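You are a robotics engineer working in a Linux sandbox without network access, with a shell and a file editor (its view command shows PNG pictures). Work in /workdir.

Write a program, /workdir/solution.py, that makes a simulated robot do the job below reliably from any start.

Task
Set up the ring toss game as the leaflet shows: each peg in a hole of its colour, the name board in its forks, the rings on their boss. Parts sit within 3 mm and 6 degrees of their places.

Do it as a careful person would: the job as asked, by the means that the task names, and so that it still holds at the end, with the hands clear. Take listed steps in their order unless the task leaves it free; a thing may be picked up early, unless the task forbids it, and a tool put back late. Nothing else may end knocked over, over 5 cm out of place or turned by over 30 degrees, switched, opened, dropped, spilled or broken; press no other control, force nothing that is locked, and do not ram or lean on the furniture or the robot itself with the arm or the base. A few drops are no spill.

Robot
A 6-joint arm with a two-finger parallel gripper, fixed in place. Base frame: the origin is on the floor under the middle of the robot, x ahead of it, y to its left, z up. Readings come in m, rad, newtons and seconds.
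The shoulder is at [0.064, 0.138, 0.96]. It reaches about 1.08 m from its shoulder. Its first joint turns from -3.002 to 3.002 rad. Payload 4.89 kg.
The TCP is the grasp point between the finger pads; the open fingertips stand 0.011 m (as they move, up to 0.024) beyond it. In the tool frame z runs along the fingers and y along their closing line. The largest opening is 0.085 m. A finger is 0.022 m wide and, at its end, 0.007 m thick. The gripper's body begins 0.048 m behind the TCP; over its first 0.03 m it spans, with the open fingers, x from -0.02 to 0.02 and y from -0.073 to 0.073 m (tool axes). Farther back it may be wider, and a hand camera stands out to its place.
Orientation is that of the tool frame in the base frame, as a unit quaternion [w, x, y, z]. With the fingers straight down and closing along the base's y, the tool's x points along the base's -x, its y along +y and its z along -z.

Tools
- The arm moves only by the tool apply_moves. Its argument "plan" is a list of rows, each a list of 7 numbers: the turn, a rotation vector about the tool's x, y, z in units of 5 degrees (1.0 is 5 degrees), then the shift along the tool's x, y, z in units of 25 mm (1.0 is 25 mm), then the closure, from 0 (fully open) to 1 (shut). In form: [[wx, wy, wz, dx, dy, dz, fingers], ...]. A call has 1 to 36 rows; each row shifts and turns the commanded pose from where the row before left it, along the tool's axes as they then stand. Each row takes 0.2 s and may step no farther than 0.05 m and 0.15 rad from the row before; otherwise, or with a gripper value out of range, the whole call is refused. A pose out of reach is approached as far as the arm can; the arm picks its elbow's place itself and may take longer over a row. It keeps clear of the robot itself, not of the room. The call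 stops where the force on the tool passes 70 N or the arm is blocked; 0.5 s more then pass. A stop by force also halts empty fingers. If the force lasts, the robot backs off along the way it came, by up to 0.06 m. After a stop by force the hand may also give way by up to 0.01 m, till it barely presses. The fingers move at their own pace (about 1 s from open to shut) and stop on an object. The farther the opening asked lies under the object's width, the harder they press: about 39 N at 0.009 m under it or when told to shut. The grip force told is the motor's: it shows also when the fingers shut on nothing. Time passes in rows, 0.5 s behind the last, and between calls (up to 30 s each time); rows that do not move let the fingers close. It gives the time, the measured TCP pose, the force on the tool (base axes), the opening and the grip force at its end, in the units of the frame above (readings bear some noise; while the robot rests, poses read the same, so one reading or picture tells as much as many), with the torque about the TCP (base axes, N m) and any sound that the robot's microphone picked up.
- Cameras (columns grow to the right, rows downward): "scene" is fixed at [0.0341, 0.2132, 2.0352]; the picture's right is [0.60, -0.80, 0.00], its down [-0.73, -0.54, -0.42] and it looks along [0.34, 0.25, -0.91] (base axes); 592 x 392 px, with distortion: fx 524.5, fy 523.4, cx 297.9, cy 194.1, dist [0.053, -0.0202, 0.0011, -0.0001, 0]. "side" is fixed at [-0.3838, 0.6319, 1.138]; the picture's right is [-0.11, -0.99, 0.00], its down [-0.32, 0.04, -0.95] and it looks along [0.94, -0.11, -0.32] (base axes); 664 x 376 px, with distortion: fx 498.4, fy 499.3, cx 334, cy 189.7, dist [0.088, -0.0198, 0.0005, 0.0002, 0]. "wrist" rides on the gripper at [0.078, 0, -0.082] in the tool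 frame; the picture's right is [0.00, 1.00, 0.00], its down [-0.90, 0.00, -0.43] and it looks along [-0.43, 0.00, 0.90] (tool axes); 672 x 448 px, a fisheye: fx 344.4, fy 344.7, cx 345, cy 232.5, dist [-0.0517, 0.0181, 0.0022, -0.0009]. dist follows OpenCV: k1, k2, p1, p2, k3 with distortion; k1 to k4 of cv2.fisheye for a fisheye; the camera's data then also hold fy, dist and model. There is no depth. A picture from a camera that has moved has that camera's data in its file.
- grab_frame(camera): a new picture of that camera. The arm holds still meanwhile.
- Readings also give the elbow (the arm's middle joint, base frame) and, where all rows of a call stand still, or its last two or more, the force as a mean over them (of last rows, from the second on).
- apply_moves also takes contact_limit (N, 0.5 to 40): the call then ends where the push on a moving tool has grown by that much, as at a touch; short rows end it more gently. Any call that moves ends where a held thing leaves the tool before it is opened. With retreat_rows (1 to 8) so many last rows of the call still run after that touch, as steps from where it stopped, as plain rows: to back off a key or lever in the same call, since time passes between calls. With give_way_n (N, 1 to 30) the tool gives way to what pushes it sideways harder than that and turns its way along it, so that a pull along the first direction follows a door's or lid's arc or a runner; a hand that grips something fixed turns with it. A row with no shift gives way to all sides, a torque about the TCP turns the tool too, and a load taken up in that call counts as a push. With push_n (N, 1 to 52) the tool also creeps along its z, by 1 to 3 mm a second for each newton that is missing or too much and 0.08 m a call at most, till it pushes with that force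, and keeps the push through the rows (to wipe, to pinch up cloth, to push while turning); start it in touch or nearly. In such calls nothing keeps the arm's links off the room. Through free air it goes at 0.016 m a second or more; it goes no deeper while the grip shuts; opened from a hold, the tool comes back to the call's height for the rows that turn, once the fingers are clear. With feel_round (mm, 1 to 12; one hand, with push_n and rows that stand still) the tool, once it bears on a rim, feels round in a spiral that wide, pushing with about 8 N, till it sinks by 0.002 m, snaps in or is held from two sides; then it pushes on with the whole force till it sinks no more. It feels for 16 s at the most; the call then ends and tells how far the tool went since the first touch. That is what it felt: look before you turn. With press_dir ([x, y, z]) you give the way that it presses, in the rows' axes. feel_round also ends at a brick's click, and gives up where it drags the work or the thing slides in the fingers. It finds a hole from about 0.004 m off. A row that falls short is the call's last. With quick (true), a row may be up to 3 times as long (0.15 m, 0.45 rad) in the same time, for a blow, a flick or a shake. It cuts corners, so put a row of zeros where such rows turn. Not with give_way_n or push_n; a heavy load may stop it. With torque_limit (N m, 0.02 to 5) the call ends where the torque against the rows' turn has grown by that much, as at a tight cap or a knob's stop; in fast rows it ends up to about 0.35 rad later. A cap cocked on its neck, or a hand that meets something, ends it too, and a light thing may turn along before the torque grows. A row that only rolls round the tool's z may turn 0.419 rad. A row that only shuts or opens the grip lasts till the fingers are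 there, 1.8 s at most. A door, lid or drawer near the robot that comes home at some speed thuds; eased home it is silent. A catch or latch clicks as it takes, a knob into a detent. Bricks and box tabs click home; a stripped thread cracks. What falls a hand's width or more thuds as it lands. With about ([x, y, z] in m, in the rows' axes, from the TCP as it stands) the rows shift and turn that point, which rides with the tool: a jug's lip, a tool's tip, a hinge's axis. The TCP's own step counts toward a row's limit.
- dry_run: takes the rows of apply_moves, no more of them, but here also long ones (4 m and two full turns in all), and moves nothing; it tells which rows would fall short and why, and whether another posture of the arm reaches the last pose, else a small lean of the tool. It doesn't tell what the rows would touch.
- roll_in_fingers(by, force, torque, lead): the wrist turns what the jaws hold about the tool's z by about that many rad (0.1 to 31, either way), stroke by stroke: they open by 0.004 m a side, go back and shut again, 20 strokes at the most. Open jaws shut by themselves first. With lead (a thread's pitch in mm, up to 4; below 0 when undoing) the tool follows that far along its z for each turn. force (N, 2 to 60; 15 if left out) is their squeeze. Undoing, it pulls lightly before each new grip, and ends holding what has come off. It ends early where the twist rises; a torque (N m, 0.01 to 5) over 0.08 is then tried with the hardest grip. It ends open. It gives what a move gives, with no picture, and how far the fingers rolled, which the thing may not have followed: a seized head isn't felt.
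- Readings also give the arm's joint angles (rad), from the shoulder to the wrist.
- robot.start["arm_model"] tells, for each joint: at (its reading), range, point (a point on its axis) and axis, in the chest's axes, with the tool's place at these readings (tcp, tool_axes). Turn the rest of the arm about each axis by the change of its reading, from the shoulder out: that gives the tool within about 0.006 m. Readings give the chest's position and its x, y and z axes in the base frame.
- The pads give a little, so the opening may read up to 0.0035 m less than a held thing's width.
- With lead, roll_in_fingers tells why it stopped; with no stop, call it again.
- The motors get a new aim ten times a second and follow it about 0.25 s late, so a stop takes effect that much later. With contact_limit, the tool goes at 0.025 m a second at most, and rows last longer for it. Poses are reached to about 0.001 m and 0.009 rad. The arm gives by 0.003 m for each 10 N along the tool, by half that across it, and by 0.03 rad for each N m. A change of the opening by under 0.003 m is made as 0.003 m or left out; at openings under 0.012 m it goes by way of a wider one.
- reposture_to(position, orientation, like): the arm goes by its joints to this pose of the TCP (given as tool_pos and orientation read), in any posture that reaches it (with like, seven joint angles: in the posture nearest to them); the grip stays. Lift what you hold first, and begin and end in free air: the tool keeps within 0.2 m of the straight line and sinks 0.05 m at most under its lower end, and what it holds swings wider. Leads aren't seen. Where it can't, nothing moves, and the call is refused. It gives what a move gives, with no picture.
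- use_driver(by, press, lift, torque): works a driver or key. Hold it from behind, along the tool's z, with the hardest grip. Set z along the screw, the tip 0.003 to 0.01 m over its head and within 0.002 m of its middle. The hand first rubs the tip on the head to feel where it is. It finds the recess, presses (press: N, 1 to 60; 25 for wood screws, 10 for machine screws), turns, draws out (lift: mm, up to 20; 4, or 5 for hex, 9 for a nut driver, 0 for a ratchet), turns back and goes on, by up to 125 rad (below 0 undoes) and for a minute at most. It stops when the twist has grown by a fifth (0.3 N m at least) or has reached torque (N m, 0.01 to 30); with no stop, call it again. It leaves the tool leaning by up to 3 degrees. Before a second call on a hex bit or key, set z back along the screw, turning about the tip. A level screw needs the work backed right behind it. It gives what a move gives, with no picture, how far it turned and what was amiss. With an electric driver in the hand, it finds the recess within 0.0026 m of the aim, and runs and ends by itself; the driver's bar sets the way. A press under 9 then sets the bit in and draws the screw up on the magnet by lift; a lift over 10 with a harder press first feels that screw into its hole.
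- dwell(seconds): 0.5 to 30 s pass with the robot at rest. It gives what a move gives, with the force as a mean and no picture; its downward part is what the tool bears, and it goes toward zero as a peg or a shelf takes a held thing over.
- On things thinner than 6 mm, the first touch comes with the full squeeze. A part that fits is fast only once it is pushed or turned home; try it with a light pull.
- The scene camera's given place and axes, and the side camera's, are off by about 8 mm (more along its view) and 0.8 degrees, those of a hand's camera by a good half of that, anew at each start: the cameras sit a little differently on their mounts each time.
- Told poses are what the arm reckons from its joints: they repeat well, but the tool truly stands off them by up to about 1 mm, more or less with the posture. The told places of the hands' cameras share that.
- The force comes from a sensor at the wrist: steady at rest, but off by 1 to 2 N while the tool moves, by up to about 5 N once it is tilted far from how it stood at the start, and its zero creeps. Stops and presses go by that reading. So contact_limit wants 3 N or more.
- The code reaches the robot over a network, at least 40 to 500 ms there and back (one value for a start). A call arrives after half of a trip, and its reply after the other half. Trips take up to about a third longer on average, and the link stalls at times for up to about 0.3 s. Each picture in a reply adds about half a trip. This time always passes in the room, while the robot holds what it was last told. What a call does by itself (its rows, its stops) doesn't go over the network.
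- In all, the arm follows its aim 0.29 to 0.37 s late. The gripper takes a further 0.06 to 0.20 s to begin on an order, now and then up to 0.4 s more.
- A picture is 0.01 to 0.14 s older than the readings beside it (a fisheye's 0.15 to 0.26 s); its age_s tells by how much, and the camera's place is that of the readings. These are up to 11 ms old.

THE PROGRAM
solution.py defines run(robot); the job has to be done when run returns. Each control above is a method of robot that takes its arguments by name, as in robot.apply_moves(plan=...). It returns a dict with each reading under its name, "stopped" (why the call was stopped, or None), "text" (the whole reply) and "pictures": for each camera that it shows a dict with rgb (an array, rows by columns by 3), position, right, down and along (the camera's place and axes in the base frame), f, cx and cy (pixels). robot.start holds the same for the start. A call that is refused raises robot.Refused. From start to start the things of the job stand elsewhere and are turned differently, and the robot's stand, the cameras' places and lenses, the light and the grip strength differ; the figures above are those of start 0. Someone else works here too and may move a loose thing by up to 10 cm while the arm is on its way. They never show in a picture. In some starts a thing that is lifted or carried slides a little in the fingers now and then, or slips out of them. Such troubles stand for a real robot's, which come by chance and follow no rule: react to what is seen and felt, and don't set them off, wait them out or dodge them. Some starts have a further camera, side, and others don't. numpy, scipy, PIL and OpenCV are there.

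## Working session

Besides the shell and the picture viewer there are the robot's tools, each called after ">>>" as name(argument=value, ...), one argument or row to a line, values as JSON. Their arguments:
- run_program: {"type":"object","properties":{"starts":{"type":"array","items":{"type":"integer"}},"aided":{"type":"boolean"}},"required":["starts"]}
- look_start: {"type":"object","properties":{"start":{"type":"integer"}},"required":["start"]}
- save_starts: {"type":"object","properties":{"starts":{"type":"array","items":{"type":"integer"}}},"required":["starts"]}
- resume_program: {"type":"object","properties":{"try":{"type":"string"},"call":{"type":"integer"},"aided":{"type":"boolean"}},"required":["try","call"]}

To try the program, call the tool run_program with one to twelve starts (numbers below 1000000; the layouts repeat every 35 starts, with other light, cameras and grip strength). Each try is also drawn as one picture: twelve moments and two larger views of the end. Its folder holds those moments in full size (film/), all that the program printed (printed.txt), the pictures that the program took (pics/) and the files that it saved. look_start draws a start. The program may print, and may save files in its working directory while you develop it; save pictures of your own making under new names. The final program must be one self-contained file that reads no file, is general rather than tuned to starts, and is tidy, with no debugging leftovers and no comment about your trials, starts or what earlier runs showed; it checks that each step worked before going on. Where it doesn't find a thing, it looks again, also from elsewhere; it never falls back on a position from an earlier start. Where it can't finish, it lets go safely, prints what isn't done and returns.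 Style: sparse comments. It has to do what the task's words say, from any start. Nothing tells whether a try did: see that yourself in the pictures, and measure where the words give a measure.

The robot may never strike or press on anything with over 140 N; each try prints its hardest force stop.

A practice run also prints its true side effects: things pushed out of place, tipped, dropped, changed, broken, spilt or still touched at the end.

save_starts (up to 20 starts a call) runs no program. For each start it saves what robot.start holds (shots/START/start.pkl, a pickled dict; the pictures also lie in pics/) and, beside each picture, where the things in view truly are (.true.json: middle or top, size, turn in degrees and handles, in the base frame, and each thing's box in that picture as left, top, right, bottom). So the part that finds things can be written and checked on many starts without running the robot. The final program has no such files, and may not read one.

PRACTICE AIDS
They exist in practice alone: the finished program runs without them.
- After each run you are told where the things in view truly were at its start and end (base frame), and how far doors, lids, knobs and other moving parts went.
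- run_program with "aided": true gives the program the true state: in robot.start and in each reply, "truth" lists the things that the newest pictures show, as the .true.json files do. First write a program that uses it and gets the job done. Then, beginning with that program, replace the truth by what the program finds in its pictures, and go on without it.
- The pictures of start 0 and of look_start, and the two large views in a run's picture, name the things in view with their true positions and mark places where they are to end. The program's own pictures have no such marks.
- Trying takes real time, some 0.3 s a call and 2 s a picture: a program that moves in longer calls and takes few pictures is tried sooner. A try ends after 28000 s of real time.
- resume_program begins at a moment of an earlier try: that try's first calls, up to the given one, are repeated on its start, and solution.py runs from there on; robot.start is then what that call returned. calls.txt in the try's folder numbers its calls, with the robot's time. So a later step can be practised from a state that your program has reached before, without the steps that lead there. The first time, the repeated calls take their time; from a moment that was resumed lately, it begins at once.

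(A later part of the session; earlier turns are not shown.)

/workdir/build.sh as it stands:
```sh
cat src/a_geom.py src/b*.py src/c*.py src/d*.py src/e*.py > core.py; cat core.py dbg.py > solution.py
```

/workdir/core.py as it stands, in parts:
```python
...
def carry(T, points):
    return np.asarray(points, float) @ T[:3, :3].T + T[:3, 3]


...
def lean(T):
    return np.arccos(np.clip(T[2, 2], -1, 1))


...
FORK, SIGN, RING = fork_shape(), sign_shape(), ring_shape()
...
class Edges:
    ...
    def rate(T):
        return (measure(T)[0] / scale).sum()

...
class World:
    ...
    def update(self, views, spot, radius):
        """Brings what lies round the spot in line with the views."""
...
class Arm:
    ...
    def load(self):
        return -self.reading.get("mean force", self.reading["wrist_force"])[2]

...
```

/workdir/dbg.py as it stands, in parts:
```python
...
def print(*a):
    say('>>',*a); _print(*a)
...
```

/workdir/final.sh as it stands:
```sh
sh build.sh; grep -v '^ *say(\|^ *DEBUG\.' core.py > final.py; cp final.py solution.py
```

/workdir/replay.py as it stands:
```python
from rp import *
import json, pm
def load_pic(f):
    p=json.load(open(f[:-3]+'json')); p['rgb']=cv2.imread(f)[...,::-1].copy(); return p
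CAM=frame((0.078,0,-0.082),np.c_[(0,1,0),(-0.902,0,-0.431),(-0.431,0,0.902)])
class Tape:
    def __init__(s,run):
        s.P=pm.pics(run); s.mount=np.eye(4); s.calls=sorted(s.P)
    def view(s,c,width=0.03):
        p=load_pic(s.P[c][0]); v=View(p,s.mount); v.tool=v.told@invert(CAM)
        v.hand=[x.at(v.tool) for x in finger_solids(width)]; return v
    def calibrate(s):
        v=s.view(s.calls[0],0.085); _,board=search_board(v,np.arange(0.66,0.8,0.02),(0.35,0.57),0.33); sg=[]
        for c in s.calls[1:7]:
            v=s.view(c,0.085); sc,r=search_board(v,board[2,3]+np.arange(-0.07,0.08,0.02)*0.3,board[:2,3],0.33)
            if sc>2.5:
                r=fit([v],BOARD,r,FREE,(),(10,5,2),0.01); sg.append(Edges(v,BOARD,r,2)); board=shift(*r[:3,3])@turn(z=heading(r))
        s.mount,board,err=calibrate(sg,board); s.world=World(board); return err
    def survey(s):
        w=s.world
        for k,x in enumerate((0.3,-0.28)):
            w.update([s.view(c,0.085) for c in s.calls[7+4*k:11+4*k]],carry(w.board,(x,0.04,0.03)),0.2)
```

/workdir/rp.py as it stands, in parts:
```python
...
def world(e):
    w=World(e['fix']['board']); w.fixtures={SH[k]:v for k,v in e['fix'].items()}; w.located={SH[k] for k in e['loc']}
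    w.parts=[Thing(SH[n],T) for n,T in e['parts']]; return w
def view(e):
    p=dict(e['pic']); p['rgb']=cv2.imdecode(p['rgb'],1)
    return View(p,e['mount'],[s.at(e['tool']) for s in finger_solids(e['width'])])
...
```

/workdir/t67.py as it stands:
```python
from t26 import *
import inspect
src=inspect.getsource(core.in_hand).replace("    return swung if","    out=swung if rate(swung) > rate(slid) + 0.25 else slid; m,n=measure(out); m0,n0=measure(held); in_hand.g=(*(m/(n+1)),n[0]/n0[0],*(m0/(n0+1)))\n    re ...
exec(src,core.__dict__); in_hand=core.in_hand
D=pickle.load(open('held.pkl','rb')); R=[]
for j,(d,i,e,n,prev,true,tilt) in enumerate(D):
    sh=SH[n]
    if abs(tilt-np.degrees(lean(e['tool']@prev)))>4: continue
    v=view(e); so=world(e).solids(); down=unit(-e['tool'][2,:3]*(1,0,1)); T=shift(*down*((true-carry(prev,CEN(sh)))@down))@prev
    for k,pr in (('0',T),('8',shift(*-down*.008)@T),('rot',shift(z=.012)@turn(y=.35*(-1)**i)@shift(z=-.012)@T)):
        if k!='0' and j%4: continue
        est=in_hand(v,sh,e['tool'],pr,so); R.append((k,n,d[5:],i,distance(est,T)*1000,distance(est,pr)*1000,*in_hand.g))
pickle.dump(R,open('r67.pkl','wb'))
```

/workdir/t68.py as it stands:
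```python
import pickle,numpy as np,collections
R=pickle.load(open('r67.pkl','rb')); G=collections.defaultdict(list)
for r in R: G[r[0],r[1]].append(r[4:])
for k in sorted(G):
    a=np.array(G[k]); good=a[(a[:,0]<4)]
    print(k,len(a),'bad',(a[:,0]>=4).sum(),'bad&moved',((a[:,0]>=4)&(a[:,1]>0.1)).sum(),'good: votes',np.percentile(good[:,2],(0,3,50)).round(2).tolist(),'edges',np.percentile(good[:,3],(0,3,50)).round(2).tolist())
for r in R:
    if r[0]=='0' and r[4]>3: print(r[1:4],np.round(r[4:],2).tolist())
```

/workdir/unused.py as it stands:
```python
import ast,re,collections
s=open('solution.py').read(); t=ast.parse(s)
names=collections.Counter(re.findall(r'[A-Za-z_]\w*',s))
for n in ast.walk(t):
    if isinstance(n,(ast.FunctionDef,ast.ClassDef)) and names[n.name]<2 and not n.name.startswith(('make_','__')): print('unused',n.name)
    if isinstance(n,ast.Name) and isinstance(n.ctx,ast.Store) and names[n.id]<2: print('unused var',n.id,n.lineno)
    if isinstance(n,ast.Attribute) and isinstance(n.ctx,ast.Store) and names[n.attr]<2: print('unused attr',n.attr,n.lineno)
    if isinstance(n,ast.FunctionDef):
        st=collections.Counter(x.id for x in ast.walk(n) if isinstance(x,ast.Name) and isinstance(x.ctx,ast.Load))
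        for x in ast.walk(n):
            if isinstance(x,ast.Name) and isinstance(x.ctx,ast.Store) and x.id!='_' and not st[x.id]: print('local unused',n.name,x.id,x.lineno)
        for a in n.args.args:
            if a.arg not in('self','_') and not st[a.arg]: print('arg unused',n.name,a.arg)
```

```bash
cd /workdir && export OMP_NUM_THREADS=1 && cat src/a_geom.py src/b*.py src/c*.py src/d*.py src/e*.py > core.py && python - <<'E'
s=open('t67.py').read()
s=s.replace('out=swung if rate(swung)','out=swung if outlined and rate(swung)')
open('t67.py','w').write(s)
E
cat > t69.py <<'E'
from rp import *
import time
CEN=lambda sh:np.array([0,0,(sh.length or (0.012 if sh is RING else 0.06))/2])
for f in sorted(glob.glob('runs/*/log.pkl')):
    if f[5:8]<'020': continue
    L=pickle.load(open(f,'rb')); w=World(L[7]['fix']['board']); t0=time.time()
    for k,x in enumerate((0.3,-0.28)):
        w.update([view(e) for e in L[7+4*k:11+4*k]],carry(w.board,(x,0.04,0.03)),0.2)
    tr_=[x for e in L[7:15] for x in e['truth']]; old=world(L[15]); errs=[]
    def worst(w):
        out=[]
        for p in w.parts:
            x=min((x for x in tr_ if p.shape.name in x['name']),key=lambda x:np.linalg.norm(carry(p.pose,CEN(p.shape))-x['centre']))
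            out.append((round(np.linalg.norm(carry(p.pose,CEN(p.shape))-x['centre'])*1000,1),round(abs(x['tilt']-np.degrees(lean(p.pose))))))
        return len(out),max(o[0] for o in out),max(o[1] for o in out)
    print(f[5:-8],'new %d %.1f %d'%worst(w),'| then %d %.1f %d'%worst(old),'%.0fs'%(time.time()-t0),flush=True)
E
(python t67.py && python t68.py > o68.txt) & python t69.py; wait; grep -v "'name board'\|'fork'" o68.txt | cut -c1-130
```

```text
020_start18 new 15 1.3 0 | then 15 1.3 0 19s
020_start29 new 15 1.0 0 | then 15 1.0 0 15s
020_start31 new 15 1.6 1 | then 15 1.6 1 14s
020_start33 new 15 1.8 0 | then 15 1.8 0 15s
021_start11 new 15 1.6 0 | then 15 1.6 0 19s
021_start5 new 15 2.0 0 | then 15 2.0 0 18s
023_start5 new 15 2.1 0 | then 15 2.1 0 17s
024_start41 new 15 2.0 0 | then 15 2.0 0 17s
024_start42 new 15 1.3 0 | then 15 1.3 0 19s
024_start46 new 15 1.4 0 | then 15 1.4 0 16s
024_start47 new 15 1.5 0 | then 15 1.4 0 14s
024_start51 new 15 1.3 0 | then 15 1.3 0 16s
024_start54 new 15 1.2 1 | then 15 1.2 1 18s
024_start58 new 15 1.2 1 | then 15 1.2 0 15s
024_start59 new 15 2.2 0 | then 15 2.2 0 20s
024_start61 new 15 1.7 0 | then 15 1.7 0 18s
024_start63 new 15 1.8 0 | then 15 1.8 0 18s
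024_start65 new 15 1.7 0 | then 15 1.8 0 16s
024_start67 new 15 1.2 0 | then 15 1.1 0 20s
027_start55 new 15 1.0 1 | then 15 1.0 1 16s
027_start64 new 15 1.4 0 | then 15 1.4 0 19s
027_start66 new 15 2.1 1 | then 15 2.2 1 15s
027_start69 new 15 1.9 0 | then 15 1.9 0 18s
036_start0 new 15 2.0 0 | then 15 2.0 0 17s
036_start12 new 15 1.6 0 | then 15 1.6 0 15s
036_start13 new 15 1.6 0 | then 15 1.5 0 16s
036_start20 new 15 1.3 1 | then 15 1.3 1 17s
038_start1045 new 15 1.1 0 | then 15 1.1 0 17s
038_start1046 new 15 1.8 0 | then 15 2.2 8 19s
('0', 'blue peg') 215 bad 0 bad&moved 0 good: votes [-0.03, 0.09, 0.58] edges [-0.33, -0.29, -0.02]
('0', 'red peg') 260 bad 2 bad&moved 2 good: votes [-0.0, 0.21, 0.65] edges [-0.25, -0.18, 0.16]
('0', 'yellow peg') 202 bad 11 bad&moved 11 good: votes [0.11, 0.18, 0.43] edges [-0.2, -0.15, -0.06]
('8', 'blue peg') 54 bad 2 bad&moved 2 good: votes [-0.03, 0.14, 0.64] edges [-0.3, -0.28, 0.01]
('8', 'red peg') 66 bad 6 bad&moved 1 good: votes [0.2, 0.38, 0.7] edges [-0.25, -0.14, 0.15]
('8', 'yellow peg') 49 bad 10 bad&moved 10 good: votes [0.16, 0.22, 0.49] edges [-0.15, -0.14, -0.01]
('rot', 'blue peg') 54 bad 25 bad&moved 4 good: votes [0.42, 0.46, 0.67] edges [-0.14, -0.13, 0.04]
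('rot', 'red peg') 66 bad 30 bad&moved 17 good: votes [0.18, 0.33, 0.67] edges [-0.08, -0.08, 0.17]
('rot', 'yellow peg') 49 bad 39 bad&moved 29 good: votes [0.27, 0.27, 0.47] edges [-0.06, -0.06, -0.0]
('yellow peg', '012_start0', 62) [4.5, 4.5, 0.57, -0.03, 0.92, 0.45, -0.15]
('yellow peg', '014_start13', 57) [4.5, 4.5, 0.5, -0.0, 0.93, 0.39, -0.13]
('red peg', '014_start14', 80) [4.5, 4.5, 0.7, 0.14, 0.93, 0.62, -0.04]
('yellow peg', '014_start2', 57) [4.5, 4.5, 0.56, -0.01, 0.93, 0.45, -0.11]
('yellow peg', '014_start4', 62) [4.5, 4.5, 0.57, -0.02, 0.92, 0.45, -0.16]
('yellow peg', '014_start8', 58) [4.5, 4.5, 0.61, 0.03, 0.93, 0.52, -0.09]
('yellow peg', '014_start8', 67) [4.5, 4.5, 0.59, 0.03, 0.92, 0.46, -0.12]
('red peg', '014_start8', 75) [4.5, 4.5, 0.77, 0.09, 0.93, 0.65, -0.09]
('yellow peg', '024_start59', 70) [4.5, 4.5, 0.52, -0.02, 0.93, 0.41, -0.14]
('yellow peg', '024_start59', 76) [4.5, 4.5, 0.46, -0.04, 0.93, 0.37, -0.16]
('yellow peg', '024_start59', 77) [4.5, 4.5, 0.42, -0.02, 0.93, 0.34, -0.17]
('yellow peg', '024_start61', 64) [4.5, 4.5, 0.62, 0.01, 0.93, 0.49, -0.12]
('yellow peg', '027_start66', 98) [13.5, 13.5, 0.51, -0.01, 0.79, 0.33, -0.13]
```

```bash
cd /workdir && sh final.sh && python unused.py; awk 'length>120' solution.py | wc -l; grep -n "say(\|DEBUG\|truth\|across_disc.area\|open(\|pickle" solution.py; wc -l solution.py; python -c "import ast;ast.parse(open('solution.py').read())"; diff runs/037_start1036/solution.py solution.py
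```

```text
0
1864 solution.py
421d420
<         size = {"green": 15, "white": 9}.get(colour, 3)
423c422,424
<         return cv2.morphologyEx(mask, cv2.MORPH_CLOSE, np.ones((size, size)))
---
>         narrow, wide = (cv2.morphologyEx(mask, cv2.MORPH_CLOSE, np.ones((size, size)))
>                         for size in ({"green": 15, "white": 9}.get(colour, 3), 9))
>         return narrow | wide & (self.map("hsv")[..., 2] > 0.7)
800a802,822
> def across_disc(views, shape, centre, others):
>     """The pose of a peg that lies across a disc of its own colour, going by the paint round the disc, or None."""
>     cells = np.array(list(itertools.product(range(-60, 61), range(-60, 61), [0]))) * MM
>     points = cells + centre + shape.girth * UP
>     votes = np.zeros(len(points))
>     for view in views:
>         painted = view.sample(view.map("patch", shape.colour), view.project(points))
>         votes += view.sees(points, others, shape.colour) * (2 * painted - 1) / len(views)
>     ways = []
>     for yaw in np.arange(24) * np.pi / 24:
>         T = turn(z=yaw) @ turn(y=np.pi / 2) @ shift(*-shape.core[0])
>         footprint = (shape.solids[0].at(T).gap(cells) < -MM).reshape(121, 121)
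>         area = cv2.filter2D(votes.reshape(121, 121), -1, footprint * 1.0, borderType=cv2.BORDER_CONSTANT).ravel()
>         area *= np.linalg.norm(cells, axis=1) < 25 * MM
>         if area.max() > 8:
>             T = shift(*points[area.argmax()]) @ T
>             ways += [fit(views, shape, way, SLIDING, others, (4, 3, 2)) for way in (T, flipped(shape, T))]
>     best = max(ways, key=lambda way: merit(views, shape, way, others), default=None)
>     return best if ways and quality(views, shape, best, others) > 0.4 else None
> 
> 
849c871,872
<     return swung if rate(swung) > rate(slid) + 0.25 else slid
---
>     outlined = quality([view], shape, aside @ swung, (), 1.5) > 0.17
>     return swung if outlined and rate(swung) > rate(slid) + 0.25 else slid
1002c1025,1032
<         return max(found, key=lambda entry: entry[0])[1] if found else None
---
>         if found:
>             return max(found, key=lambda entry: entry[0])[1]
>         for hole in self.vacancies(shape) if shape in PEGS.values() else ():
>             centre = hole[:3, 3] + TENON * UP
>             near = views_of(views, centre)
>             if len(near) > 1 and (T := across_disc(near, shape, centre, others)) is not None:
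>                 return T
>         return None
1033c1063
<             if no > max(yes, 3) and len(near) > 1:
---
>             if no > yes and no >= 3 and len(near) > 1:
1695a1726,1728
>             self.inspect()
>             if height < -6 * MM or lean(self.arm.pose @ invert(self.grasp.pose)) > 0.35:
>                 raise Trouble(f"a {shape.name} turned in the fingers")
```

>>> run_program(
  starts=[1047,1048,1050,1051,1052,1053,1054,1055,1056,1057,1080,1081],
)

```text
start 1047: the program ran to its end; ended at 882 s after 392 calls; force stops 0; side effects: none; picture: runs/042_start1047/film.png
truly, at the start (base frame, m): ring toss board middle [0.452, 0.515, 0.754], turned -45.0 degrees; yellow peg middle [0.325, 0.714, 0.768], turned -45.0 degrees; blue peg middle [0.36, 0.75, 0.775], turned -45.0 degrees; red peg middle [0.363, 0.803, 0.752], turned 132.0 degrees; red peg middle [0.254, 0.714, 0.76], turned -45.0 degrees; yellow peg middle [0.29, 0.75, 0.768], turned -45.0 degrees; blue peg middle [0.325, 0.785, 0.775], turned -45.0 degrees; blue peg middle [0.29, 0.82, 0.775], turned -45.0 degrees; red peg middle [0.32, 0.844, 0.752], turned 30.0 degrees; yellow peg middle [0.254, 0.785, 0.768], turned -45.0 degrees; green fork post middle [0.686, 0.375, 0.766], turned -45.0 degrees; green fork post middle [0.757, 0.304, 0.766], turned -45.0 degrees; name board middle [0.774, 0.393, 0.758], turned -45.0 degrees; orange ring middle [0.611, 0.347, 0.734], turned -45.0 degrees; orange ring middle [0.67, 0.288, 0.734], turned -45.0 degrees; orange ring middle [0.728, 0.229, 0.734], turned -45.0 degrees
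truly, at the end (base frame, m): ring toss board middle [0.452, 0.515, 0.754], turned -45.0 degrees; yellow peg middle [0.417, 0.637, 0.77], turned -75.0 degrees; blue peg middle [0.473, 0.48, 0.777], turned -92.0 degrees; red peg middle [0.37, 0.481, 0.762], turned 116.0 degrees; red peg middle [0.366, 0.585, 0.762], turned -66.0 degrees; yellow peg middle [0.422, 0.429, 0.77], turned -86.0 degrees; blue peg middle [0.317, 0.534, 0.777], turned -79.0 degrees; blue peg middle [0.471, 0.584, 0.777], turned -67.0 degrees; red peg middle [0.524, 0.531, 0.762], turned -1.0 degrees; yellow peg middle [0.42, 0.532, 0.77], turned -47.0 degrees; green fork post middle [0.562, 0.563, 0.767], turned -45.0 degrees; green fork post middle [0.449, 0.675, 0.767], turned -45.0 degrees; name board middle [0.506, 0.619, 0.798], turned -45.0 degrees; orange ring middle [0.48, 0.375, 0.75], turned -30.0 degrees; orange ring middle [0.479, 0.376, 0.762], turned -35.0 degrees; orange ring middle [0.48, 0.376, 0.774], turned -49.0 degrees
The game is set up.

start 1048: the program ran to its end; ended at 1028 s after 446 calls; force stops 0; side effects: none; picture: runs/042_start1048/film.png
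truly, at the start (base frame, m): ring toss board middle [0.392, 0.6, 0.754], turned -47.0 degrees; yellow peg middle [0.254, 0.785, 0.768], turned -45.0 degrees; blue peg middle [0.29, 0.82, 0.775], turned -45.0 degrees; red peg middle [0.178, 0.701, 0.728], turned 136.0 degrees; red peg middle [0.141, 0.908, 0.728], turned 41.0 degrees; yellow peg middle [0.219, 0.82, 0.768], turned -45.0 degrees; blue peg middle [0.254, 0.856, 0.775], turned -45.0 degrees; blue peg middle [0.219, 0.891, 0.775], turned -45.0 degrees; red peg middle [0.089, 0.787, 0.728], turned -49.0 degrees; yellow peg middle [0.184, 0.856, 0.768], turned -45.0 degrees; green fork post middle [0.597, 0.484, 0.765], turned 47.0 degrees; green fork post middle [0.686, 0.375, 0.766], turned -45.0 degrees; name board middle [0.703, 0.463, 0.758], turned -45.0 degrees; orange ring middle [0.54, 0.417, 0.734], turned -45.0 degrees; orange ring middle [0.599, 0.359, 0.734], turned -45.0 degrees; orange ring middle [0.658, 0.3, 0.734], turned -45.0 degrees
truly, at the end (base frame, m): ring toss board middle [0.392, 0.6, 0.754], turned -47.0 degrees; yellow peg middle [0.36, 0.515, 0.77], turned -79.0 degrees; blue peg middle [0.257, 0.625, 0.777], turned -68.0 degrees; red peg middle [0.308, 0.57, 0.762], turned -32.0 degrees; red peg middle [0.464, 0.614, 0.762], turned -18.0 degrees; yellow peg middle [0.36, 0.619, 0.77], turned -78.0 degrees; blue peg middle [0.412, 0.565, 0.777], turned -80.0 degrees; blue peg middle [0.413, 0.669, 0.777], turned -68.0 degrees; red peg middle [0.31, 0.674, 0.762], turned -17.0 degrees; yellow peg middle [0.361, 0.723, 0.77], turned -63.0 degrees; green fork post middle [0.395, 0.761, 0.767], turned 133.0 degrees; green fork post middle [0.504, 0.644, 0.767], turned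 -47.0 degrees; name board middle [0.449, 0.703, 0.798], turned -47.0 degrees; orange ring middle [0.415, 0.46, 0.75], turned 25.0 degrees; orange ring middle [0.415, 0.46, 0.762], turned 35.0 degrees; orange ring middle [0.414, 0.46, 0.774], turned -5.0 degrees
The game is set up.

start 1050: the program ran to its end; ended at 1004 s after 432 calls; force stops 0; side effects: none; picture: runs/042_start1050/film.png
truly, at the start (base frame, m): ring toss board middle [0.457, 0.528, 0.754], turned -48.0 degrees; yellow peg middle [0.325, 0.714, 0.768], turned -45.0 degrees; blue peg middle [0.36, 0.75, 0.775], turned -45.0 degrees; red peg middle [0.353, 0.847, 0.728], turned 122.0 degrees; red peg middle [0.254, 0.714, 0.76], turned -45.0 degrees; yellow peg middle [0.29, 0.75, 0.768], turned -45.0 degrees; blue peg middle [0.325, 0.785, 0.775], turned -45.0 degrees; blue peg middle [0.29, 0.82, 0.775], turned -45.0 degrees; red peg middle [0.227, 0.812, 0.752], turned -125.0 degrees; yellow peg middle [0.254, 0.785, 0.768], turned -45.0 degrees; green fork post middle [0.686, 0.375, 0.766], turned -45.0 degrees; green fork post middle [0.757, 0.304, 0.766], turned -45.0 degrees; name board middle [0.774, 0.393, 0.758], turned -45.0 degrees; orange ring middle [0.611, 0.347, 0.734], turned -45.0 degrees; orange ring middle [0.67, 0.288, 0.734], turned -45.0 degrees; orange ring middle [0.728, 0.229, 0.734], turned -45.0 degrees
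truly, at the end (base frame, m): ring toss board middle [0.457, 0.528, 0.754], turned -48.0 degrees; yellow peg middle [0.427, 0.547, 0.77], turned -79.0 degrees; blue peg middle [0.48, 0.595, 0.777], turned -83.0 degrees; red peg middle [0.53, 0.539, 0.762], turned 132.0 degrees; red peg middle [0.373, 0.499, 0.762], turned -57.0 degrees; yellow peg middle [0.43, 0.651, 0.77], turned -79.0 degrees; blue peg middle [0.476, 0.491, 0.777], turned -80.0 degrees; blue peg middle [0.323, 0.555, 0.777], turned -43.0 degrees; red peg middle [0.377, 0.603, 0.762], turned -143.0 degrees; yellow peg middle [0.424, 0.443, 0.77], turned -82.0 degrees; green fork post middle [0.571, 0.569, 0.767], turned -48.0 degrees; green fork post middle [0.464, 0.688, 0.767], turned -48.0 degrees; name board middle [0.517, 0.628, 0.798], turned -48.0 degrees; orange ring middle [0.477, 0.386, 0.75], turned 27.0 degrees; orange ring middle [0.477, 0.387, 0.762], turned -7.0 degrees; orange ring middle [0.477, 0.387, 0.774], turned 10.0 degrees
Trying again: a ring was moved.
The game is set up.

start 1051: the program ran to its end; ended at 960 s after 419 calls; force stops 0; side effects: none; picture: runs/042_start1051/film.png
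truly, at the start (base frame, m): ring toss board middle [0.293, 0.568, 0.754], turned -43.0 degrees; yellow peg middle [0.148, 0.75, 0.768], turned -45.0 degrees; blue peg middle [0.184, 0.785, 0.775], turned -45.0 degrees; red peg middle [-0.007, 0.789, 0.752], turned -49.0 degrees; red peg middle [0.109, 0.664, 0.752], turned 104.0 degrees; yellow peg middle [0.113, 0.785, 0.768], turned -45.0 degrees; blue peg middle [0.148, 0.82, 0.775], turned -45.0 degrees; blue peg middle [0.113, 0.856, 0.775], turned -45.0 degrees; red peg middle [0.187, 0.729, 0.728], turned -40.0 degrees; yellow peg middle [0.078, 0.82, 0.768], turned -45.0 degrees; green fork post middle [0.482, 0.438, 0.765], turned 175.0 degrees; green fork post middle [0.58, 0.339, 0.766], turned -45.0 degrees; name board middle [0.598, 0.428, 0.758], turned -45.0 degrees; orange ring middle [0.434, 0.382, 0.734], turned -45.0 degrees; orange ring middle [0.493, 0.323, 0.734], turned -45.0 degrees; orange ring middle [0.552, 0.264, 0.734], turned -45.0 degrees
truly, at the end (base frame, m): ring toss board middle [0.293, 0.568, 0.754], turned -43.0 degrees; yellow peg middle [0.265, 0.481, 0.77], turned -79.0 degrees; blue peg middle [0.315, 0.532, 0.777], turned -70.0 degrees; red peg middle [0.364, 0.585, 0.762], turned -80.0 degrees; red peg middle [0.205, 0.636, 0.762], turned 93.0 degrees; yellow peg middle [0.26, 0.584, 0.77], turned -56.0 degrees; blue peg middle [0.157, 0.583, 0.777], turned -56.0 degrees; blue peg middle [0.309, 0.637, 0.777], turned -67.0 degrees; red peg middle [0.211, 0.532, 0.762], turned 47.0 degrees; yellow peg middle [0.255, 0.688, 0.77], turned -69.0 degrees; green fork post middle [0.402, 0.617, 0.767], turned 137.0 degrees; green fork post middle [0.286, 0.727, 0.767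], turned -43.0 degrees; name board middle [0.344, 0.672, 0.798], turned -43.0 degrees; orange ring middle [0.323, 0.428, 0.75], turned 31.0 degrees; orange ring middle [0.324, 0.428, 0.762], turned 37.0 degrees; orange ring middle [0.323, 0.428, 0.774], turned 1.0 degrees
The game is set up.

start 1052: the program ran to its end; ended at 1232 s after 494 calls; force stops 0; side effects: none; picture: runs/042_start1052/film.png
truly, at the start (base frame, m): ring toss board middle [0.374, 0.518, 0.754], turned -38.0 degrees; yellow peg middle [0.254, 0.714, 0.768], turned -45.0 degrees; blue peg middle [0.29, 0.75, 0.775], turned -45.0 degrees; red peg middle [0.219, 0.679, 0.76], turned -45.0 degrees; red peg middle [0.173, 0.868, 0.728], turned 35.0 degrees; yellow peg middle [0.219, 0.75, 0.768], turned -45.0 degrees; blue peg middle [0.254, 0.785, 0.775], turned -45.0 degrees; blue peg middle [0.219, 0.82, 0.775], turned -45.0 degrees; red peg middle [0.262, 0.867, 0.728], turned 138.0 degrees; yellow peg middle [0.184, 0.785, 0.768], turned -45.0 degrees; green fork post middle [0.597, 0.405, 0.765], turned 92.0 degrees; green fork post middle [0.686, 0.304, 0.766], turned -45.0 degrees; name board middle [0.703, 0.393, 0.758], turned -45.0 degrees; orange ring middle [0.54, 0.347, 0.734], turned -45.0 degrees; orange ring middle [0.599, 0.288, 0.734], turned -45.0 degrees; orange ring middle [0.658, 0.229, 0.734], turned -45.0 degrees
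truly, at the end (base frame, m): ring toss board middle [0.374, 0.518, 0.754], turned -38.0 degrees; yellow peg middle [0.325, 0.635, 0.77], turned -63.0 degrees; blue peg middle [0.4, 0.486, 0.777], turned -78.0 degrees; red peg middle [0.281, 0.577, 0.762], turned -49.0 degrees; red peg middle [0.443, 0.543, 0.762], turned -34.0 degrees; yellow peg middle [0.355, 0.429, 0.77], turned -86.0 degrees; blue peg middle [0.237, 0.521, 0.777], turned -72.0 degrees; blue peg middle [0.385, 0.588, 0.777], turned -58.0 degrees; red peg middle [0.296, 0.476, 0.762], turned 125.0 degrees; yellow peg middle [0.34, 0.532, 0.77], turned -63.0 degrees; green fork post middle [0.478, 0.579, 0.767], turned 142.0 degrees; green fork post middle [0.352, 0.678, 0.767], turned -38.0 degrees; name board middle [0.415, 0.629, 0.798], turned -38.0 degrees; orange ring middle [0.417, 0.383, 0.762], turned -50.0 degrees; orange ring middle [0.419, 0.382, 0.75], turned -4.0 degrees; orange ring middle [0.419, 0.383, 0.774], turned -44.0 degrees
Trying again: something is in the way of a ring.
The game is set up.

start 1053: the program ran to its end; ended at 1101 s after 476 calls; force stops 0; side effects: none; picture: runs/042_start1053/film.png
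truly, at the start (base frame, m): ring toss board middle [0.287, 0.583, 0.754], turned -48.0 degrees; yellow peg middle [0.184, 0.785, 0.768], turned -45.0 degrees; blue peg middle [0.219, 0.82, 0.775], turned -45.0 degrees; red peg middle [0.063, 0.743, 0.728], turned 131.0 degrees; red peg middle [0.083, 0.915, 0.728], turned -128.0 degrees; yellow peg middle [0.148, 0.82, 0.768], turned -45.0 degrees; blue peg middle [0.184, 0.856, 0.775], turned -45.0 degrees; blue peg middle [0.148, 0.891, 0.775], turned -45.0 degrees; red peg middle [0.113, 0.785, 0.76], turned 173.0 degrees; yellow peg middle [0.113, 0.856, 0.768], turned -45.0 degrees; green fork post middle [0.492, 0.484, 0.765], turned 47.0 degrees; green fork post middle [0.615, 0.375, 0.766], turned -45.0 degrees; name board middle [0.633, 0.463, 0.758], turned -45.0 degrees; orange ring middle [0.47, 0.417, 0.734], turned -45.0 degrees; orange ring middle [0.528, 0.359, 0.734], turned -45.0 degrees; orange ring middle [0.587, 0.3, 0.734], turned -45.0 degrees
truly, at the end (base frame, m): ring toss board middle [0.287, 0.583, 0.754], turned -48.0 degrees; yellow peg middle [0.257, 0.602, 0.77], turned -65.0 degrees; blue peg middle [0.152, 0.61, 0.777], turned -43.0 degrees; red peg middle [0.206, 0.657, 0.762], turned 163.0 degrees; red peg middle [0.36, 0.595, 0.762], turned -78.0 degrees; yellow peg middle [0.258, 0.706, 0.77], turned -68.0 degrees; blue peg middle [0.309, 0.65, 0.777], turned -60.0 degrees; blue peg middle [0.306, 0.547, 0.777], turned -54.0 degrees; red peg middle [0.203, 0.554, 0.762], turned 162.0 degrees; yellow peg middle [0.254, 0.498, 0.77], turned -52.0 degrees; green fork post middle [0.293, 0.744, 0.767], turned 132.0 degrees; green fork post middle [0.401, 0.625, 0.767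], turned -48.0 degrees; name board middle [0.347, 0.685, 0.798], turned -48.0 degrees; orange ring middle [0.308, 0.444, 0.75], turned 24.0 degrees; orange ring middle [0.309, 0.443, 0.762], turned 30.0 degrees; orange ring middle [0.308, 0.443, 0.774], turned 0.0 degrees
The game is set up.

start 1054: the program ran to its end; ended at 1020 s after 434 calls; force stops 0; side effects: none; picture: runs/042_start1054/film.png
truly, at the start (base frame, m): ring toss board middle [0.265, 0.549, 0.754], turned -45.0 degrees; yellow peg middle [0.149, 0.75, 0.768], turned -45.0 degrees; blue peg middle [0.184, 0.785, 0.775], turned -45.0 degrees; red peg middle [0.181, 0.704, 0.746], turned 66.0 degrees; red peg middle [0.129, 0.675, 0.752], turned -134.0 degrees; yellow peg middle [0.113, 0.785, 0.768], turned -45.0 degrees; blue peg middle [0.148, 0.82, 0.775], turned -45.0 degrees; blue peg middle [0.113, 0.856, 0.775], turned -45.0 degrees; red peg middle [0.013, 0.852, 0.728], turned 46.0 degrees; yellow peg middle [0.078, 0.82, 0.768], turned -45.0 degrees; green fork post middle [0.509, 0.41, 0.766], turned -45.0 degrees; green fork post middle [0.58, 0.339, 0.766], turned -45.0 degrees; name board middle [0.598, 0.428, 0.758], turned -45.0 degrees; orange ring middle [0.434, 0.382, 0.734], turned -45.0 degrees; orange ring middle [0.493, 0.323, 0.734], turned -45.0 degrees; orange ring middle [0.552, 0.264, 0.734], turned -45.0 degrees
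truly, at the end (base frame, m): ring toss board middle [0.265, 0.549, 0.754], turned -45.0 degrees; yellow peg middle [0.233, 0.566, 0.77], turned -63.0 degrees; blue peg middle [0.286, 0.514, 0.777], turned -80.0 degrees; red peg middle [0.179, 0.619, 0.762], turned 58.0 degrees; red peg middle [0.182, 0.515, 0.762], turned -142.0 degrees; yellow peg middle [0.236, 0.463, 0.77], turned -59.0 degrees; blue peg middle [0.129, 0.568, 0.777], turned -46.0 degrees; blue peg middle [0.283, 0.618, 0.777], turned -65.0 degrees; red peg middle [0.336, 0.566, 0.762], turned -61.0 degrees; yellow peg middle [0.23, 0.67, 0.77], turned -67.0 degrees; green fork post middle [0.375, 0.597, 0.767], turned -45.0 degrees; green fork post middle [0.262, 0.71, 0.767], turned -45.0 degrees; name board middle [0.318, 0.654, 0.798], turned -45.0 degrees; orange ring middle [0.292, 0.409, 0.75], turned 23.0 degrees; orange ring middle [0.292, 0.41, 0.762], turned -21.0 degrees; orange ring middle [0.292, 0.411, 0.774], turned 4.0 degrees
Trying again: a ring was moved.
The game is set up.

start 1055: the program ran to its end; ended at 896 s after 384 calls; force stops 0; side effects: none; picture: runs/042_start1055/film.png
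truly, at the start (base frame, m): ring toss board middle [0.297, 0.569, 0.754], turned -47.0 degrees; yellow peg middle [0.148, 0.75, 0.768], turned -45.0 degrees; blue peg middle [0.184, 0.785, 0.775], turned -45.0 degrees; red peg middle [0.129, 0.897, 0.752], turned 63.0 degrees; red peg middle [0.078, 0.75, 0.76], turned -45.0 degrees; yellow peg middle [0.113, 0.785, 0.768], turned -45.0 degrees; blue peg middle [0.148, 0.82, 0.775], turned -45.0 degrees; blue peg middle [0.113, 0.856, 0.775], turned -45.0 degrees; red peg middle [0.102, 0.67, 0.752], turned 8.0 degrees; yellow peg middle [0.078, 0.82, 0.768], turned -45.0 degrees; green fork post middle [0.509, 0.41, 0.766], turned -45.0 degrees; green fork post middle [0.58, 0.34, 0.766], turned -45.0 degrees; name board middle [0.597, 0.428, 0.758], turned -45.0 degrees; orange ring middle [0.434, 0.382, 0.734], turned -45.0 degrees; orange ring middle [0.493, 0.323, 0.734], turned -45.0 degrees; orange ring middle [0.551, 0.265, 0.734], turned -45.0 degrees
truly, at the end (base frame, m): ring toss board middle [0.297, 0.569, 0.754], turned -47.0 degrees; yellow peg middle [0.265, 0.587, 0.77], turned -69.0 degrees; blue peg middle [0.317, 0.534, 0.777], turned -82.0 degrees; red peg middle [0.369, 0.583, 0.762], turned 42.0 degrees; red peg middle [0.214, 0.643, 0.762], turned -55.0 degrees; yellow peg middle [0.264, 0.484, 0.77], turned -67.0 degrees; blue peg middle [0.162, 0.593, 0.777], turned -65.0 degrees; blue peg middle [0.318, 0.637, 0.777], turned -71.0 degrees; red peg middle [0.213, 0.539, 0.762], turned -4.0 degrees; yellow peg middle [0.267, 0.692, 0.77], turned -79.0 degrees; green fork post middle [0.41, 0.613, 0.767], turned -47.0 degrees; green fork post middle [0.3, 0.729, 0.767], turned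 -47.0 degrees; name board middle [0.355, 0.671, 0.798], turned -47.0 degrees; orange ring middle [0.319, 0.429, 0.75], turned -58.0 degrees; orange ring middle [0.319, 0.429, 0.762], turned 24.0 degrees; orange ring middle [0.319, 0.429, 0.774], turned -2.0 degrees
The game is set up.

start 1056: the program ran to its end; ended at 859 s after 397 calls; force stops 0; side effects: none; picture: runs/042_start1056/film.png
truly, at the start (base frame, m): ring toss board middle [0.384, 0.616, 0.754], turned -47.0 degrees; yellow peg middle [0.262, 0.791, 0.768], turned -45.0 degrees; blue peg middle [0.298, 0.826, 0.775], turned -45.0 degrees; red peg middle [0.227, 0.755, 0.76], turned -45.0 degrees; red peg middle [0.118, 0.768, 0.728], turned -46.0 degrees; yellow peg middle [0.227, 0.826, 0.768], turned -45.0 degrees; blue peg middle [0.262, 0.861, 0.775], turned -45.0 degrees; blue peg middle [0.227, 0.897, 0.775], turned -45.0 degrees; red peg middle [0.096, 0.817, 0.752], turned 108.0 degrees; yellow peg middle [0.192, 0.861, 0.768], turned -45.0 degrees; green fork post middle [0.595, 0.469, 0.765], turned -55.0 degrees; green fork post middle [0.686, 0.375, 0.766], turned -45.0 degrees; name board middle [0.703, 0.463, 0.758], turned -45.0 degrees; orange ring middle [0.54, 0.417, 0.734], turned -45.0 degrees; orange ring middle [0.599, 0.359, 0.734], turned -45.0 degrees; orange ring middle [0.658, 0.3, 0.734], turned -45.0 degrees
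truly, at the end (base frame, m): ring toss board middle [0.384, 0.616, 0.754], turned -47.0 degrees; yellow peg middle [0.351, 0.531, 0.77], turned -81.0 degrees; blue peg middle [0.25, 0.64, 0.777], turned -62.0 degrees; red peg middle [0.457, 0.629, 0.762], turned -66.0 degrees; red peg middle [0.3, 0.586, 0.762], turned 75.0 degrees; yellow peg middle [0.353, 0.635, 0.77], turned -86.0 degrees; blue peg middle [0.404, 0.58, 0.777], turned -72.0 degrees; blue peg middle [0.406, 0.684, 0.777], turned -59.0 degrees; red peg middle [0.303, 0.69, 0.762], turned 142.0 degrees; yellow peg middle [0.355, 0.739, 0.77], turned -75.0 degrees; green fork post middle [0.497, 0.659, 0.767], turned -47.0 degrees; green fork post middle [0.388, 0.776, 0.767], turned -48.0 degrees; name board middle [0.443, 0.717, 0.798], turned -47.0 degrees; orange ring middle [0.406, 0.476, 0.75], turned 23.0 degrees; orange ring middle [0.406, 0.476, 0.762], turned 26.0 degrees; orange ring middle [0.406, 0.475, 0.774], turned -1.0 degrees
The game is set up.

start 1057: the program ran to its end; ended at 901 s after 416 calls; force stops 0; side effects: none; picture: runs/042_start1057/film.png
truly, at the start (base frame, m): ring toss board middle [0.506, 0.571, 0.754], turned -46.0 degrees; yellow peg middle [0.36, 0.75, 0.768], turned -45.0 degrees; blue peg middle [0.396, 0.785, 0.775], turned -45.0 degrees; red peg middle [0.291, 0.636, 0.752], turned -75.0 degrees; red peg middle [0.277, 0.898, 0.728], turned -134.0 degrees; yellow peg middle [0.325, 0.785, 0.768], turned -45.0 degrees; blue peg middle [0.36, 0.82, 0.775], turned -45.0 degrees; blue peg middle [0.325, 0.856, 0.775], turned -45.0 degrees; red peg middle [0.325, 0.713, 0.76], turned 84.0 degrees; yellow peg middle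 [0.29, 0.82, 0.768], turned -45.0 degrees; green fork post middle [0.688, 0.422, 0.765], turned -44.0 degrees; green fork post middle [0.792, 0.34, 0.766], turned -45.0 degrees; name board middle [0.81, 0.428, 0.758], turned -45.0 degrees; orange ring middle [0.646, 0.382, 0.734], turned -45.0 degrees; orange ring middle [0.705, 0.323, 0.734], turned -45.0 degrees; orange ring middle [0.764, 0.265, 0.734], turned -45.0 degrees
truly, at the end (base frame, m): ring toss board middle [0.506, 0.571, 0.754], turned -46.0 degrees; yellow peg middle [0.474, 0.693, 0.77], turned -83.0 degrees; blue peg middle [0.37, 0.594, 0.777], turned -76.0 degrees; red peg middle [0.422, 0.644, 0.762], turned -93.0 degrees; red peg middle [0.577, 0.585, 0.762], turned -107.0 degrees; yellow peg middle [0.474, 0.59, 0.77], turned -80.0 degrees; blue peg middle [0.526, 0.64, 0.777], turned -82.0 degrees; blue peg middle [0.525, 0.536, 0.777], turned -69.0 degrees; red peg middle [0.422, 0.54, 0.762], turned 76.0 degrees; yellow peg middle [0.474, 0.486, 0.77], turned -79.0 degrees; green fork post middle [0.617, 0.615, 0.767], turned -47.0 degrees; green fork post middle [0.506, 0.732, 0.767], turned -46.0 degrees; name board middle [0.562, 0.673, 0.798], turned -46.0 degrees; orange ring middle [0.529, 0.431, 0.75], turned -30.0 degrees; orange ring middle [0.529, 0.431, 0.762], turned -28.0 degrees; orange ring middle [0.529, 0.43, 0.774], turned -48.0 degrees
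The game is set up.

start 1080: the program ran to its end; ended at 1032 s after 440 calls; force stops 0; side effects: none; picture: runs/042_start1080/film.png
truly, at the start (base frame, m): ring toss board middle [0.355, 0.564, 0.754], turned -46.0 degrees; yellow peg middle [0.219, 0.75, 0.768], turned -45.0 degrees; blue peg middle [0.254, 0.785, 0.775], turned -45.0 degrees; red peg middle [0.065, 0.832, 0.728], turned -132.0 degrees; red peg middle [0.181, 0.662, 0.752], turned -127.0 degrees; yellow peg middle [0.184, 0.785, 0.768], turned -45.0 degrees; blue peg middle [0.219, 0.82, 0.775], turned -45.0 degrees; blue peg middle [0.184, 0.856, 0.775], turned -45.0 degrees; red peg middle [0.113, 0.785, 0.76], turned -45.0 degrees; yellow peg middle [0.148, 0.82, 0.768], turned -45.0 degrees; green fork post middle [0.554, 0.442, 0.765], turned -175.0 degrees; green fork post middle [0.65, 0.34, 0.766], turned -45.0 degrees; name board middle [0.668, 0.428, 0.758], turned -45.0 degrees; orange ring middle [0.505, 0.382, 0.734], turned -45.0 degrees; orange ring middle [0.564, 0.323, 0.734], turned -45.0 degrees; orange ring middle [0.622, 0.265, 0.734], turned -45.0 degrees
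truly, at the end (base frame, m): ring toss board middle [0.355, 0.564, 0.754], turned -46.0 degrees; yellow peg middle [0.324, 0.478, 0.77], turned -76.0 degrees; blue peg middle [0.376, 0.528, 0.777], turned -72.0 degrees; red peg middle [0.272, 0.532, 0.762], turned -6.0 degrees; red peg middle [0.428, 0.578, 0.762], turned -150.0 degrees; yellow peg middle [0.323, 0.582, 0.77], turned -84.0 degrees; blue peg middle [0.22, 0.586, 0.777], turned -57.0 degrees; blue peg middle [0.375, 0.632, 0.777], turned -69.0 degrees; red peg middle [0.271, 0.636, 0.762], turned -53.0 degrees; yellow peg middle [0.323, 0.686, 0.77], turned -67.0 degrees; green fork post middle [0.468, 0.61, 0.767], turned 134.0 degrees; green fork post middle [0.356, 0.724, 0.767], turned -46.0 degrees; name board middle [0.413, 0.666, 0.798], turned -46.0 degrees; orange ring middle [0.38, 0.423, 0.75], turned 33.0 degrees; orange ring middle [0.379, 0.423, 0.762], turned 21.0 degrees; orange ring middle [0.379, 0.424, 0.774], turned 8.0 degrees
Trying again: a blue peg slipped out of the fingers.
The game is set up.

start 1081: the program ran to its end; ended at 965 s after 402 calls; force stops 0; side effects: none; picture: runs/042_start1081/film.png
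truly, at the start (base frame, m): ring toss board middle [0.389, 0.599, 0.754], turned -48.0 degrees; yellow peg middle [0.254, 0.785, 0.768], turned -45.0 degrees; blue peg middle [0.29, 0.82, 0.775], turned -45.0 degrees; red peg middle [0.238, 0.691, 0.746], turned 53.0 degrees; red peg middle [0.282, 0.734, 0.744], turned 112.0 degrees; yellow peg middle [0.219, 0.82, 0.768], turned -45.0 degrees; blue peg middle [0.254, 0.856, 0.775], turned -45.0 degrees; blue peg middle [0.219, 0.891, 0.775], turned -45.0 degrees; red peg middle [0.184, 0.785, 0.76], turned 63.0 degrees; yellow peg middle [0.184, 0.856, 0.768], turned -45.0 degrees; green fork post middle [0.578, 0.487, 0.739], turned -168.0 degrees; green fork post middle [0.686, 0.375, 0.766], turned -45.0 degrees; name board middle [0.703, 0.463, 0.758], turned -45.0 degrees; orange ring middle [0.54, 0.417, 0.734], turned -45.0 degrees; orange ring middle [0.599, 0.359, 0.734], turned -45.0 degrees; orange ring middle [0.658, 0.3, 0.734], turned -45.0 degrees
truly, at the end (base frame, m): ring toss board middle [0.388, 0.599, 0.754], turned -48.0 degrees; yellow peg middle [0.354, 0.515, 0.77], turned -80.0 degrees; blue peg middle [0.254, 0.626, 0.777], turned -66.0 degrees; red peg middle [0.308, 0.674, 0.762], turned 41.0 degrees; red peg middle [0.304, 0.571, 0.762], turned -139.0 degrees; yellow peg middle [0.358, 0.619, 0.77], turned -87.0 degrees; blue peg middle [0.407, 0.563, 0.777], turned -81.0 degrees; blue peg middle [0.411, 0.667, 0.777], turned -71.0 degrees; red peg middle [0.462, 0.611, 0.762], turned 37.0 degrees; yellow peg middle [0.361, 0.723, 0.77], turned -65.0 degrees; green fork post middle [0.395, 0.76, 0.767], turned 132.0 degrees; green fork post middle [0.501, 0.641, 0.767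], turned -48.0 degrees; name board middle [0.448, 0.7, 0.798], turned -48.0 degrees; orange ring middle [0.408, 0.458, 0.75], turned 31.0 degrees; orange ring middle [0.407, 0.457, 0.762], turned 23.0 degrees; orange ring middle [0.405, 0.459, 0.774], turned 0.0 degrees
The game is set up.
```

```bash
cd /workdir && cat measure.py && head -c 1200 end28.txt && ls runs/042_start1081 && cat runs/042_start1081/printed.txt | head -20; cat t60.py
```

```text
import numpy as np, sys
from scipy.optimize import least_squares
H={c:[] for c in 'ybr'}
for r in range(3):
    for k in range(3): H['ybr'[(k-r)%3]].append((-110+75*k,62-72*r))
H.update(f=[(-115,112),(45,112)],n=[(-35,112)],o=[(118,-80)])
for line in open(sys.argv[1]):
    v=line.split(); bx,by,a=map(float,v[1:4]); P=np.array(v[4:],float).reshape(15,2); kinds='ybrrybbryffnooo'
    def err(x):
        t=np.radians(x[2]); Q=(P-x[:2])@np.array([[np.cos(t),-np.sin(t)],[np.sin(t),np.cos(t)]])
        idx=[int(np.argmin(np.linalg.norm(np.array(H[k])-q,axis=1))) for k,q in zip(kinds,Q)]
        return np.array([q-H[k][i] for k,q,i in zip(kinds,Q,idx)]),idx
    x=least_squares(lambda x:err(x)[0][:11].ravel(),[bx,by,a],bounds=([bx-.5,by-.5,a-.5],[bx+.5,by+.5,a+.5])).x
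    e,idx=err(x); d=np.linalg.norm(e,axis=1)
    print(v[0],'distinct holes',len(set(zip(kinds[:11],idx))),'pegs %.1f forks %.1f name %.1f rings %.1f mm'%(d[:9].max(),d[9:11].max(),d[11],d[12:].max()))
1024 437 571 -44 404 588 455 640 351 640 355 536 400 692 301 588 459 536 508 588 410 484 548 621 432 731 490 676 467 432 467 432 467 431
1025 339 539 -49 307 559 357 502 411 550 258 615 303 455 204 568 362 607 254 512 313 663 452 579 347 699 400 639 357 398 357 398 356 398
1026 502 573 -45 468 695 366 593 417 643 574 588 473 487 523 538 521 641 419 540 470 591 613 620 500 733 557 677 529 433 530 433 530 433
1027 357 634 -48 326 653 222 661 273 605 276 709 323 550 377 598 379 702 430 647 329 757 470 676 363 795 416 736 378 495 377 494 375 495
1028 423 641 -46 391 556 443 605 496 654 339 609 392 659 288 664 443 709 340 713 392 764 425 801 536 686 480 743 447 500 447 501 444 502
1029 431 643 -45 401 557 451 712 504 658 349 610 399 661 453 609 295 663 347 715 397 765 543 691 429 804 486 747 458 504 458 505 458 504
1030 256 540 -44 224 557 277 505 170 609 327 556 228 453 120 558 274 608 174 505 220 661 251 700 366 588 308 644 284 400 285 401 284 400
1031 431 644 -45 401 557 451 712 347 714 349 610 399 661 453 609 295 664 504 659 397 766 542 691 429 804 486 747 459 504 458 504 458 504
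1032 431 573 -45 399 591 450 642 503 588 346 644 397 695 453 538 296 593 348 540 401 486 542 620 429 734calls.txt
film
film.png
pics
printed.txt
solution.py
The game is set up.
from replay import *
for run in ['028_start%d'%s for s in range(1024,1036)]+['026_start%d'%s for s in range(1012,1024)]+['025_start%d'%s for s in range(1000,1012)]:
    t=Tape(run); t.calibrate(); w=t.world; first=w.board.copy()
    vs=[t.view(c,0.085) for c in t.calls[-7:]]
    w.parts=[Thing(s,w.board@P) for s in STEPS for P in s.places]
    w.track_board(vs[-4:],True); w.track_board(vs,True)
    top=w.of(RING)[2]
    T=fit(vs,RING,top.pose,(0,1),[x for x in w.solids(*w.of(RING))],(4,3,2,2))
    T6=fit(vs,RING,T,FREE,[x for x in w.solids(*w.of(RING))],(3,2,2))
    e=(T[:3,3]-top.pose[:3,3])*1000
    v=t.view(t.calls[-8],0.069); tool=v.tool
    H=fit([v],RING,shift(*(w.board@RING.places[2])[:2,3],tool[2,3]-0.012),(0,1,2),(),(12,8,4,2))
    print(run,'end off in tool axes',np.round(e@tool[:3,:3],1),'%.1f'%np.hypot(*e[:2]),'tilt %.1f'%np.degrees(lean(T6)),'tool lean %.0f'%np.degrees(np.pi-lean(tool)),'tool-place',np.round((tool[:3,3]-top.pose[:3,3])@tool[:3,:3]*1000,1),flush=True)
```

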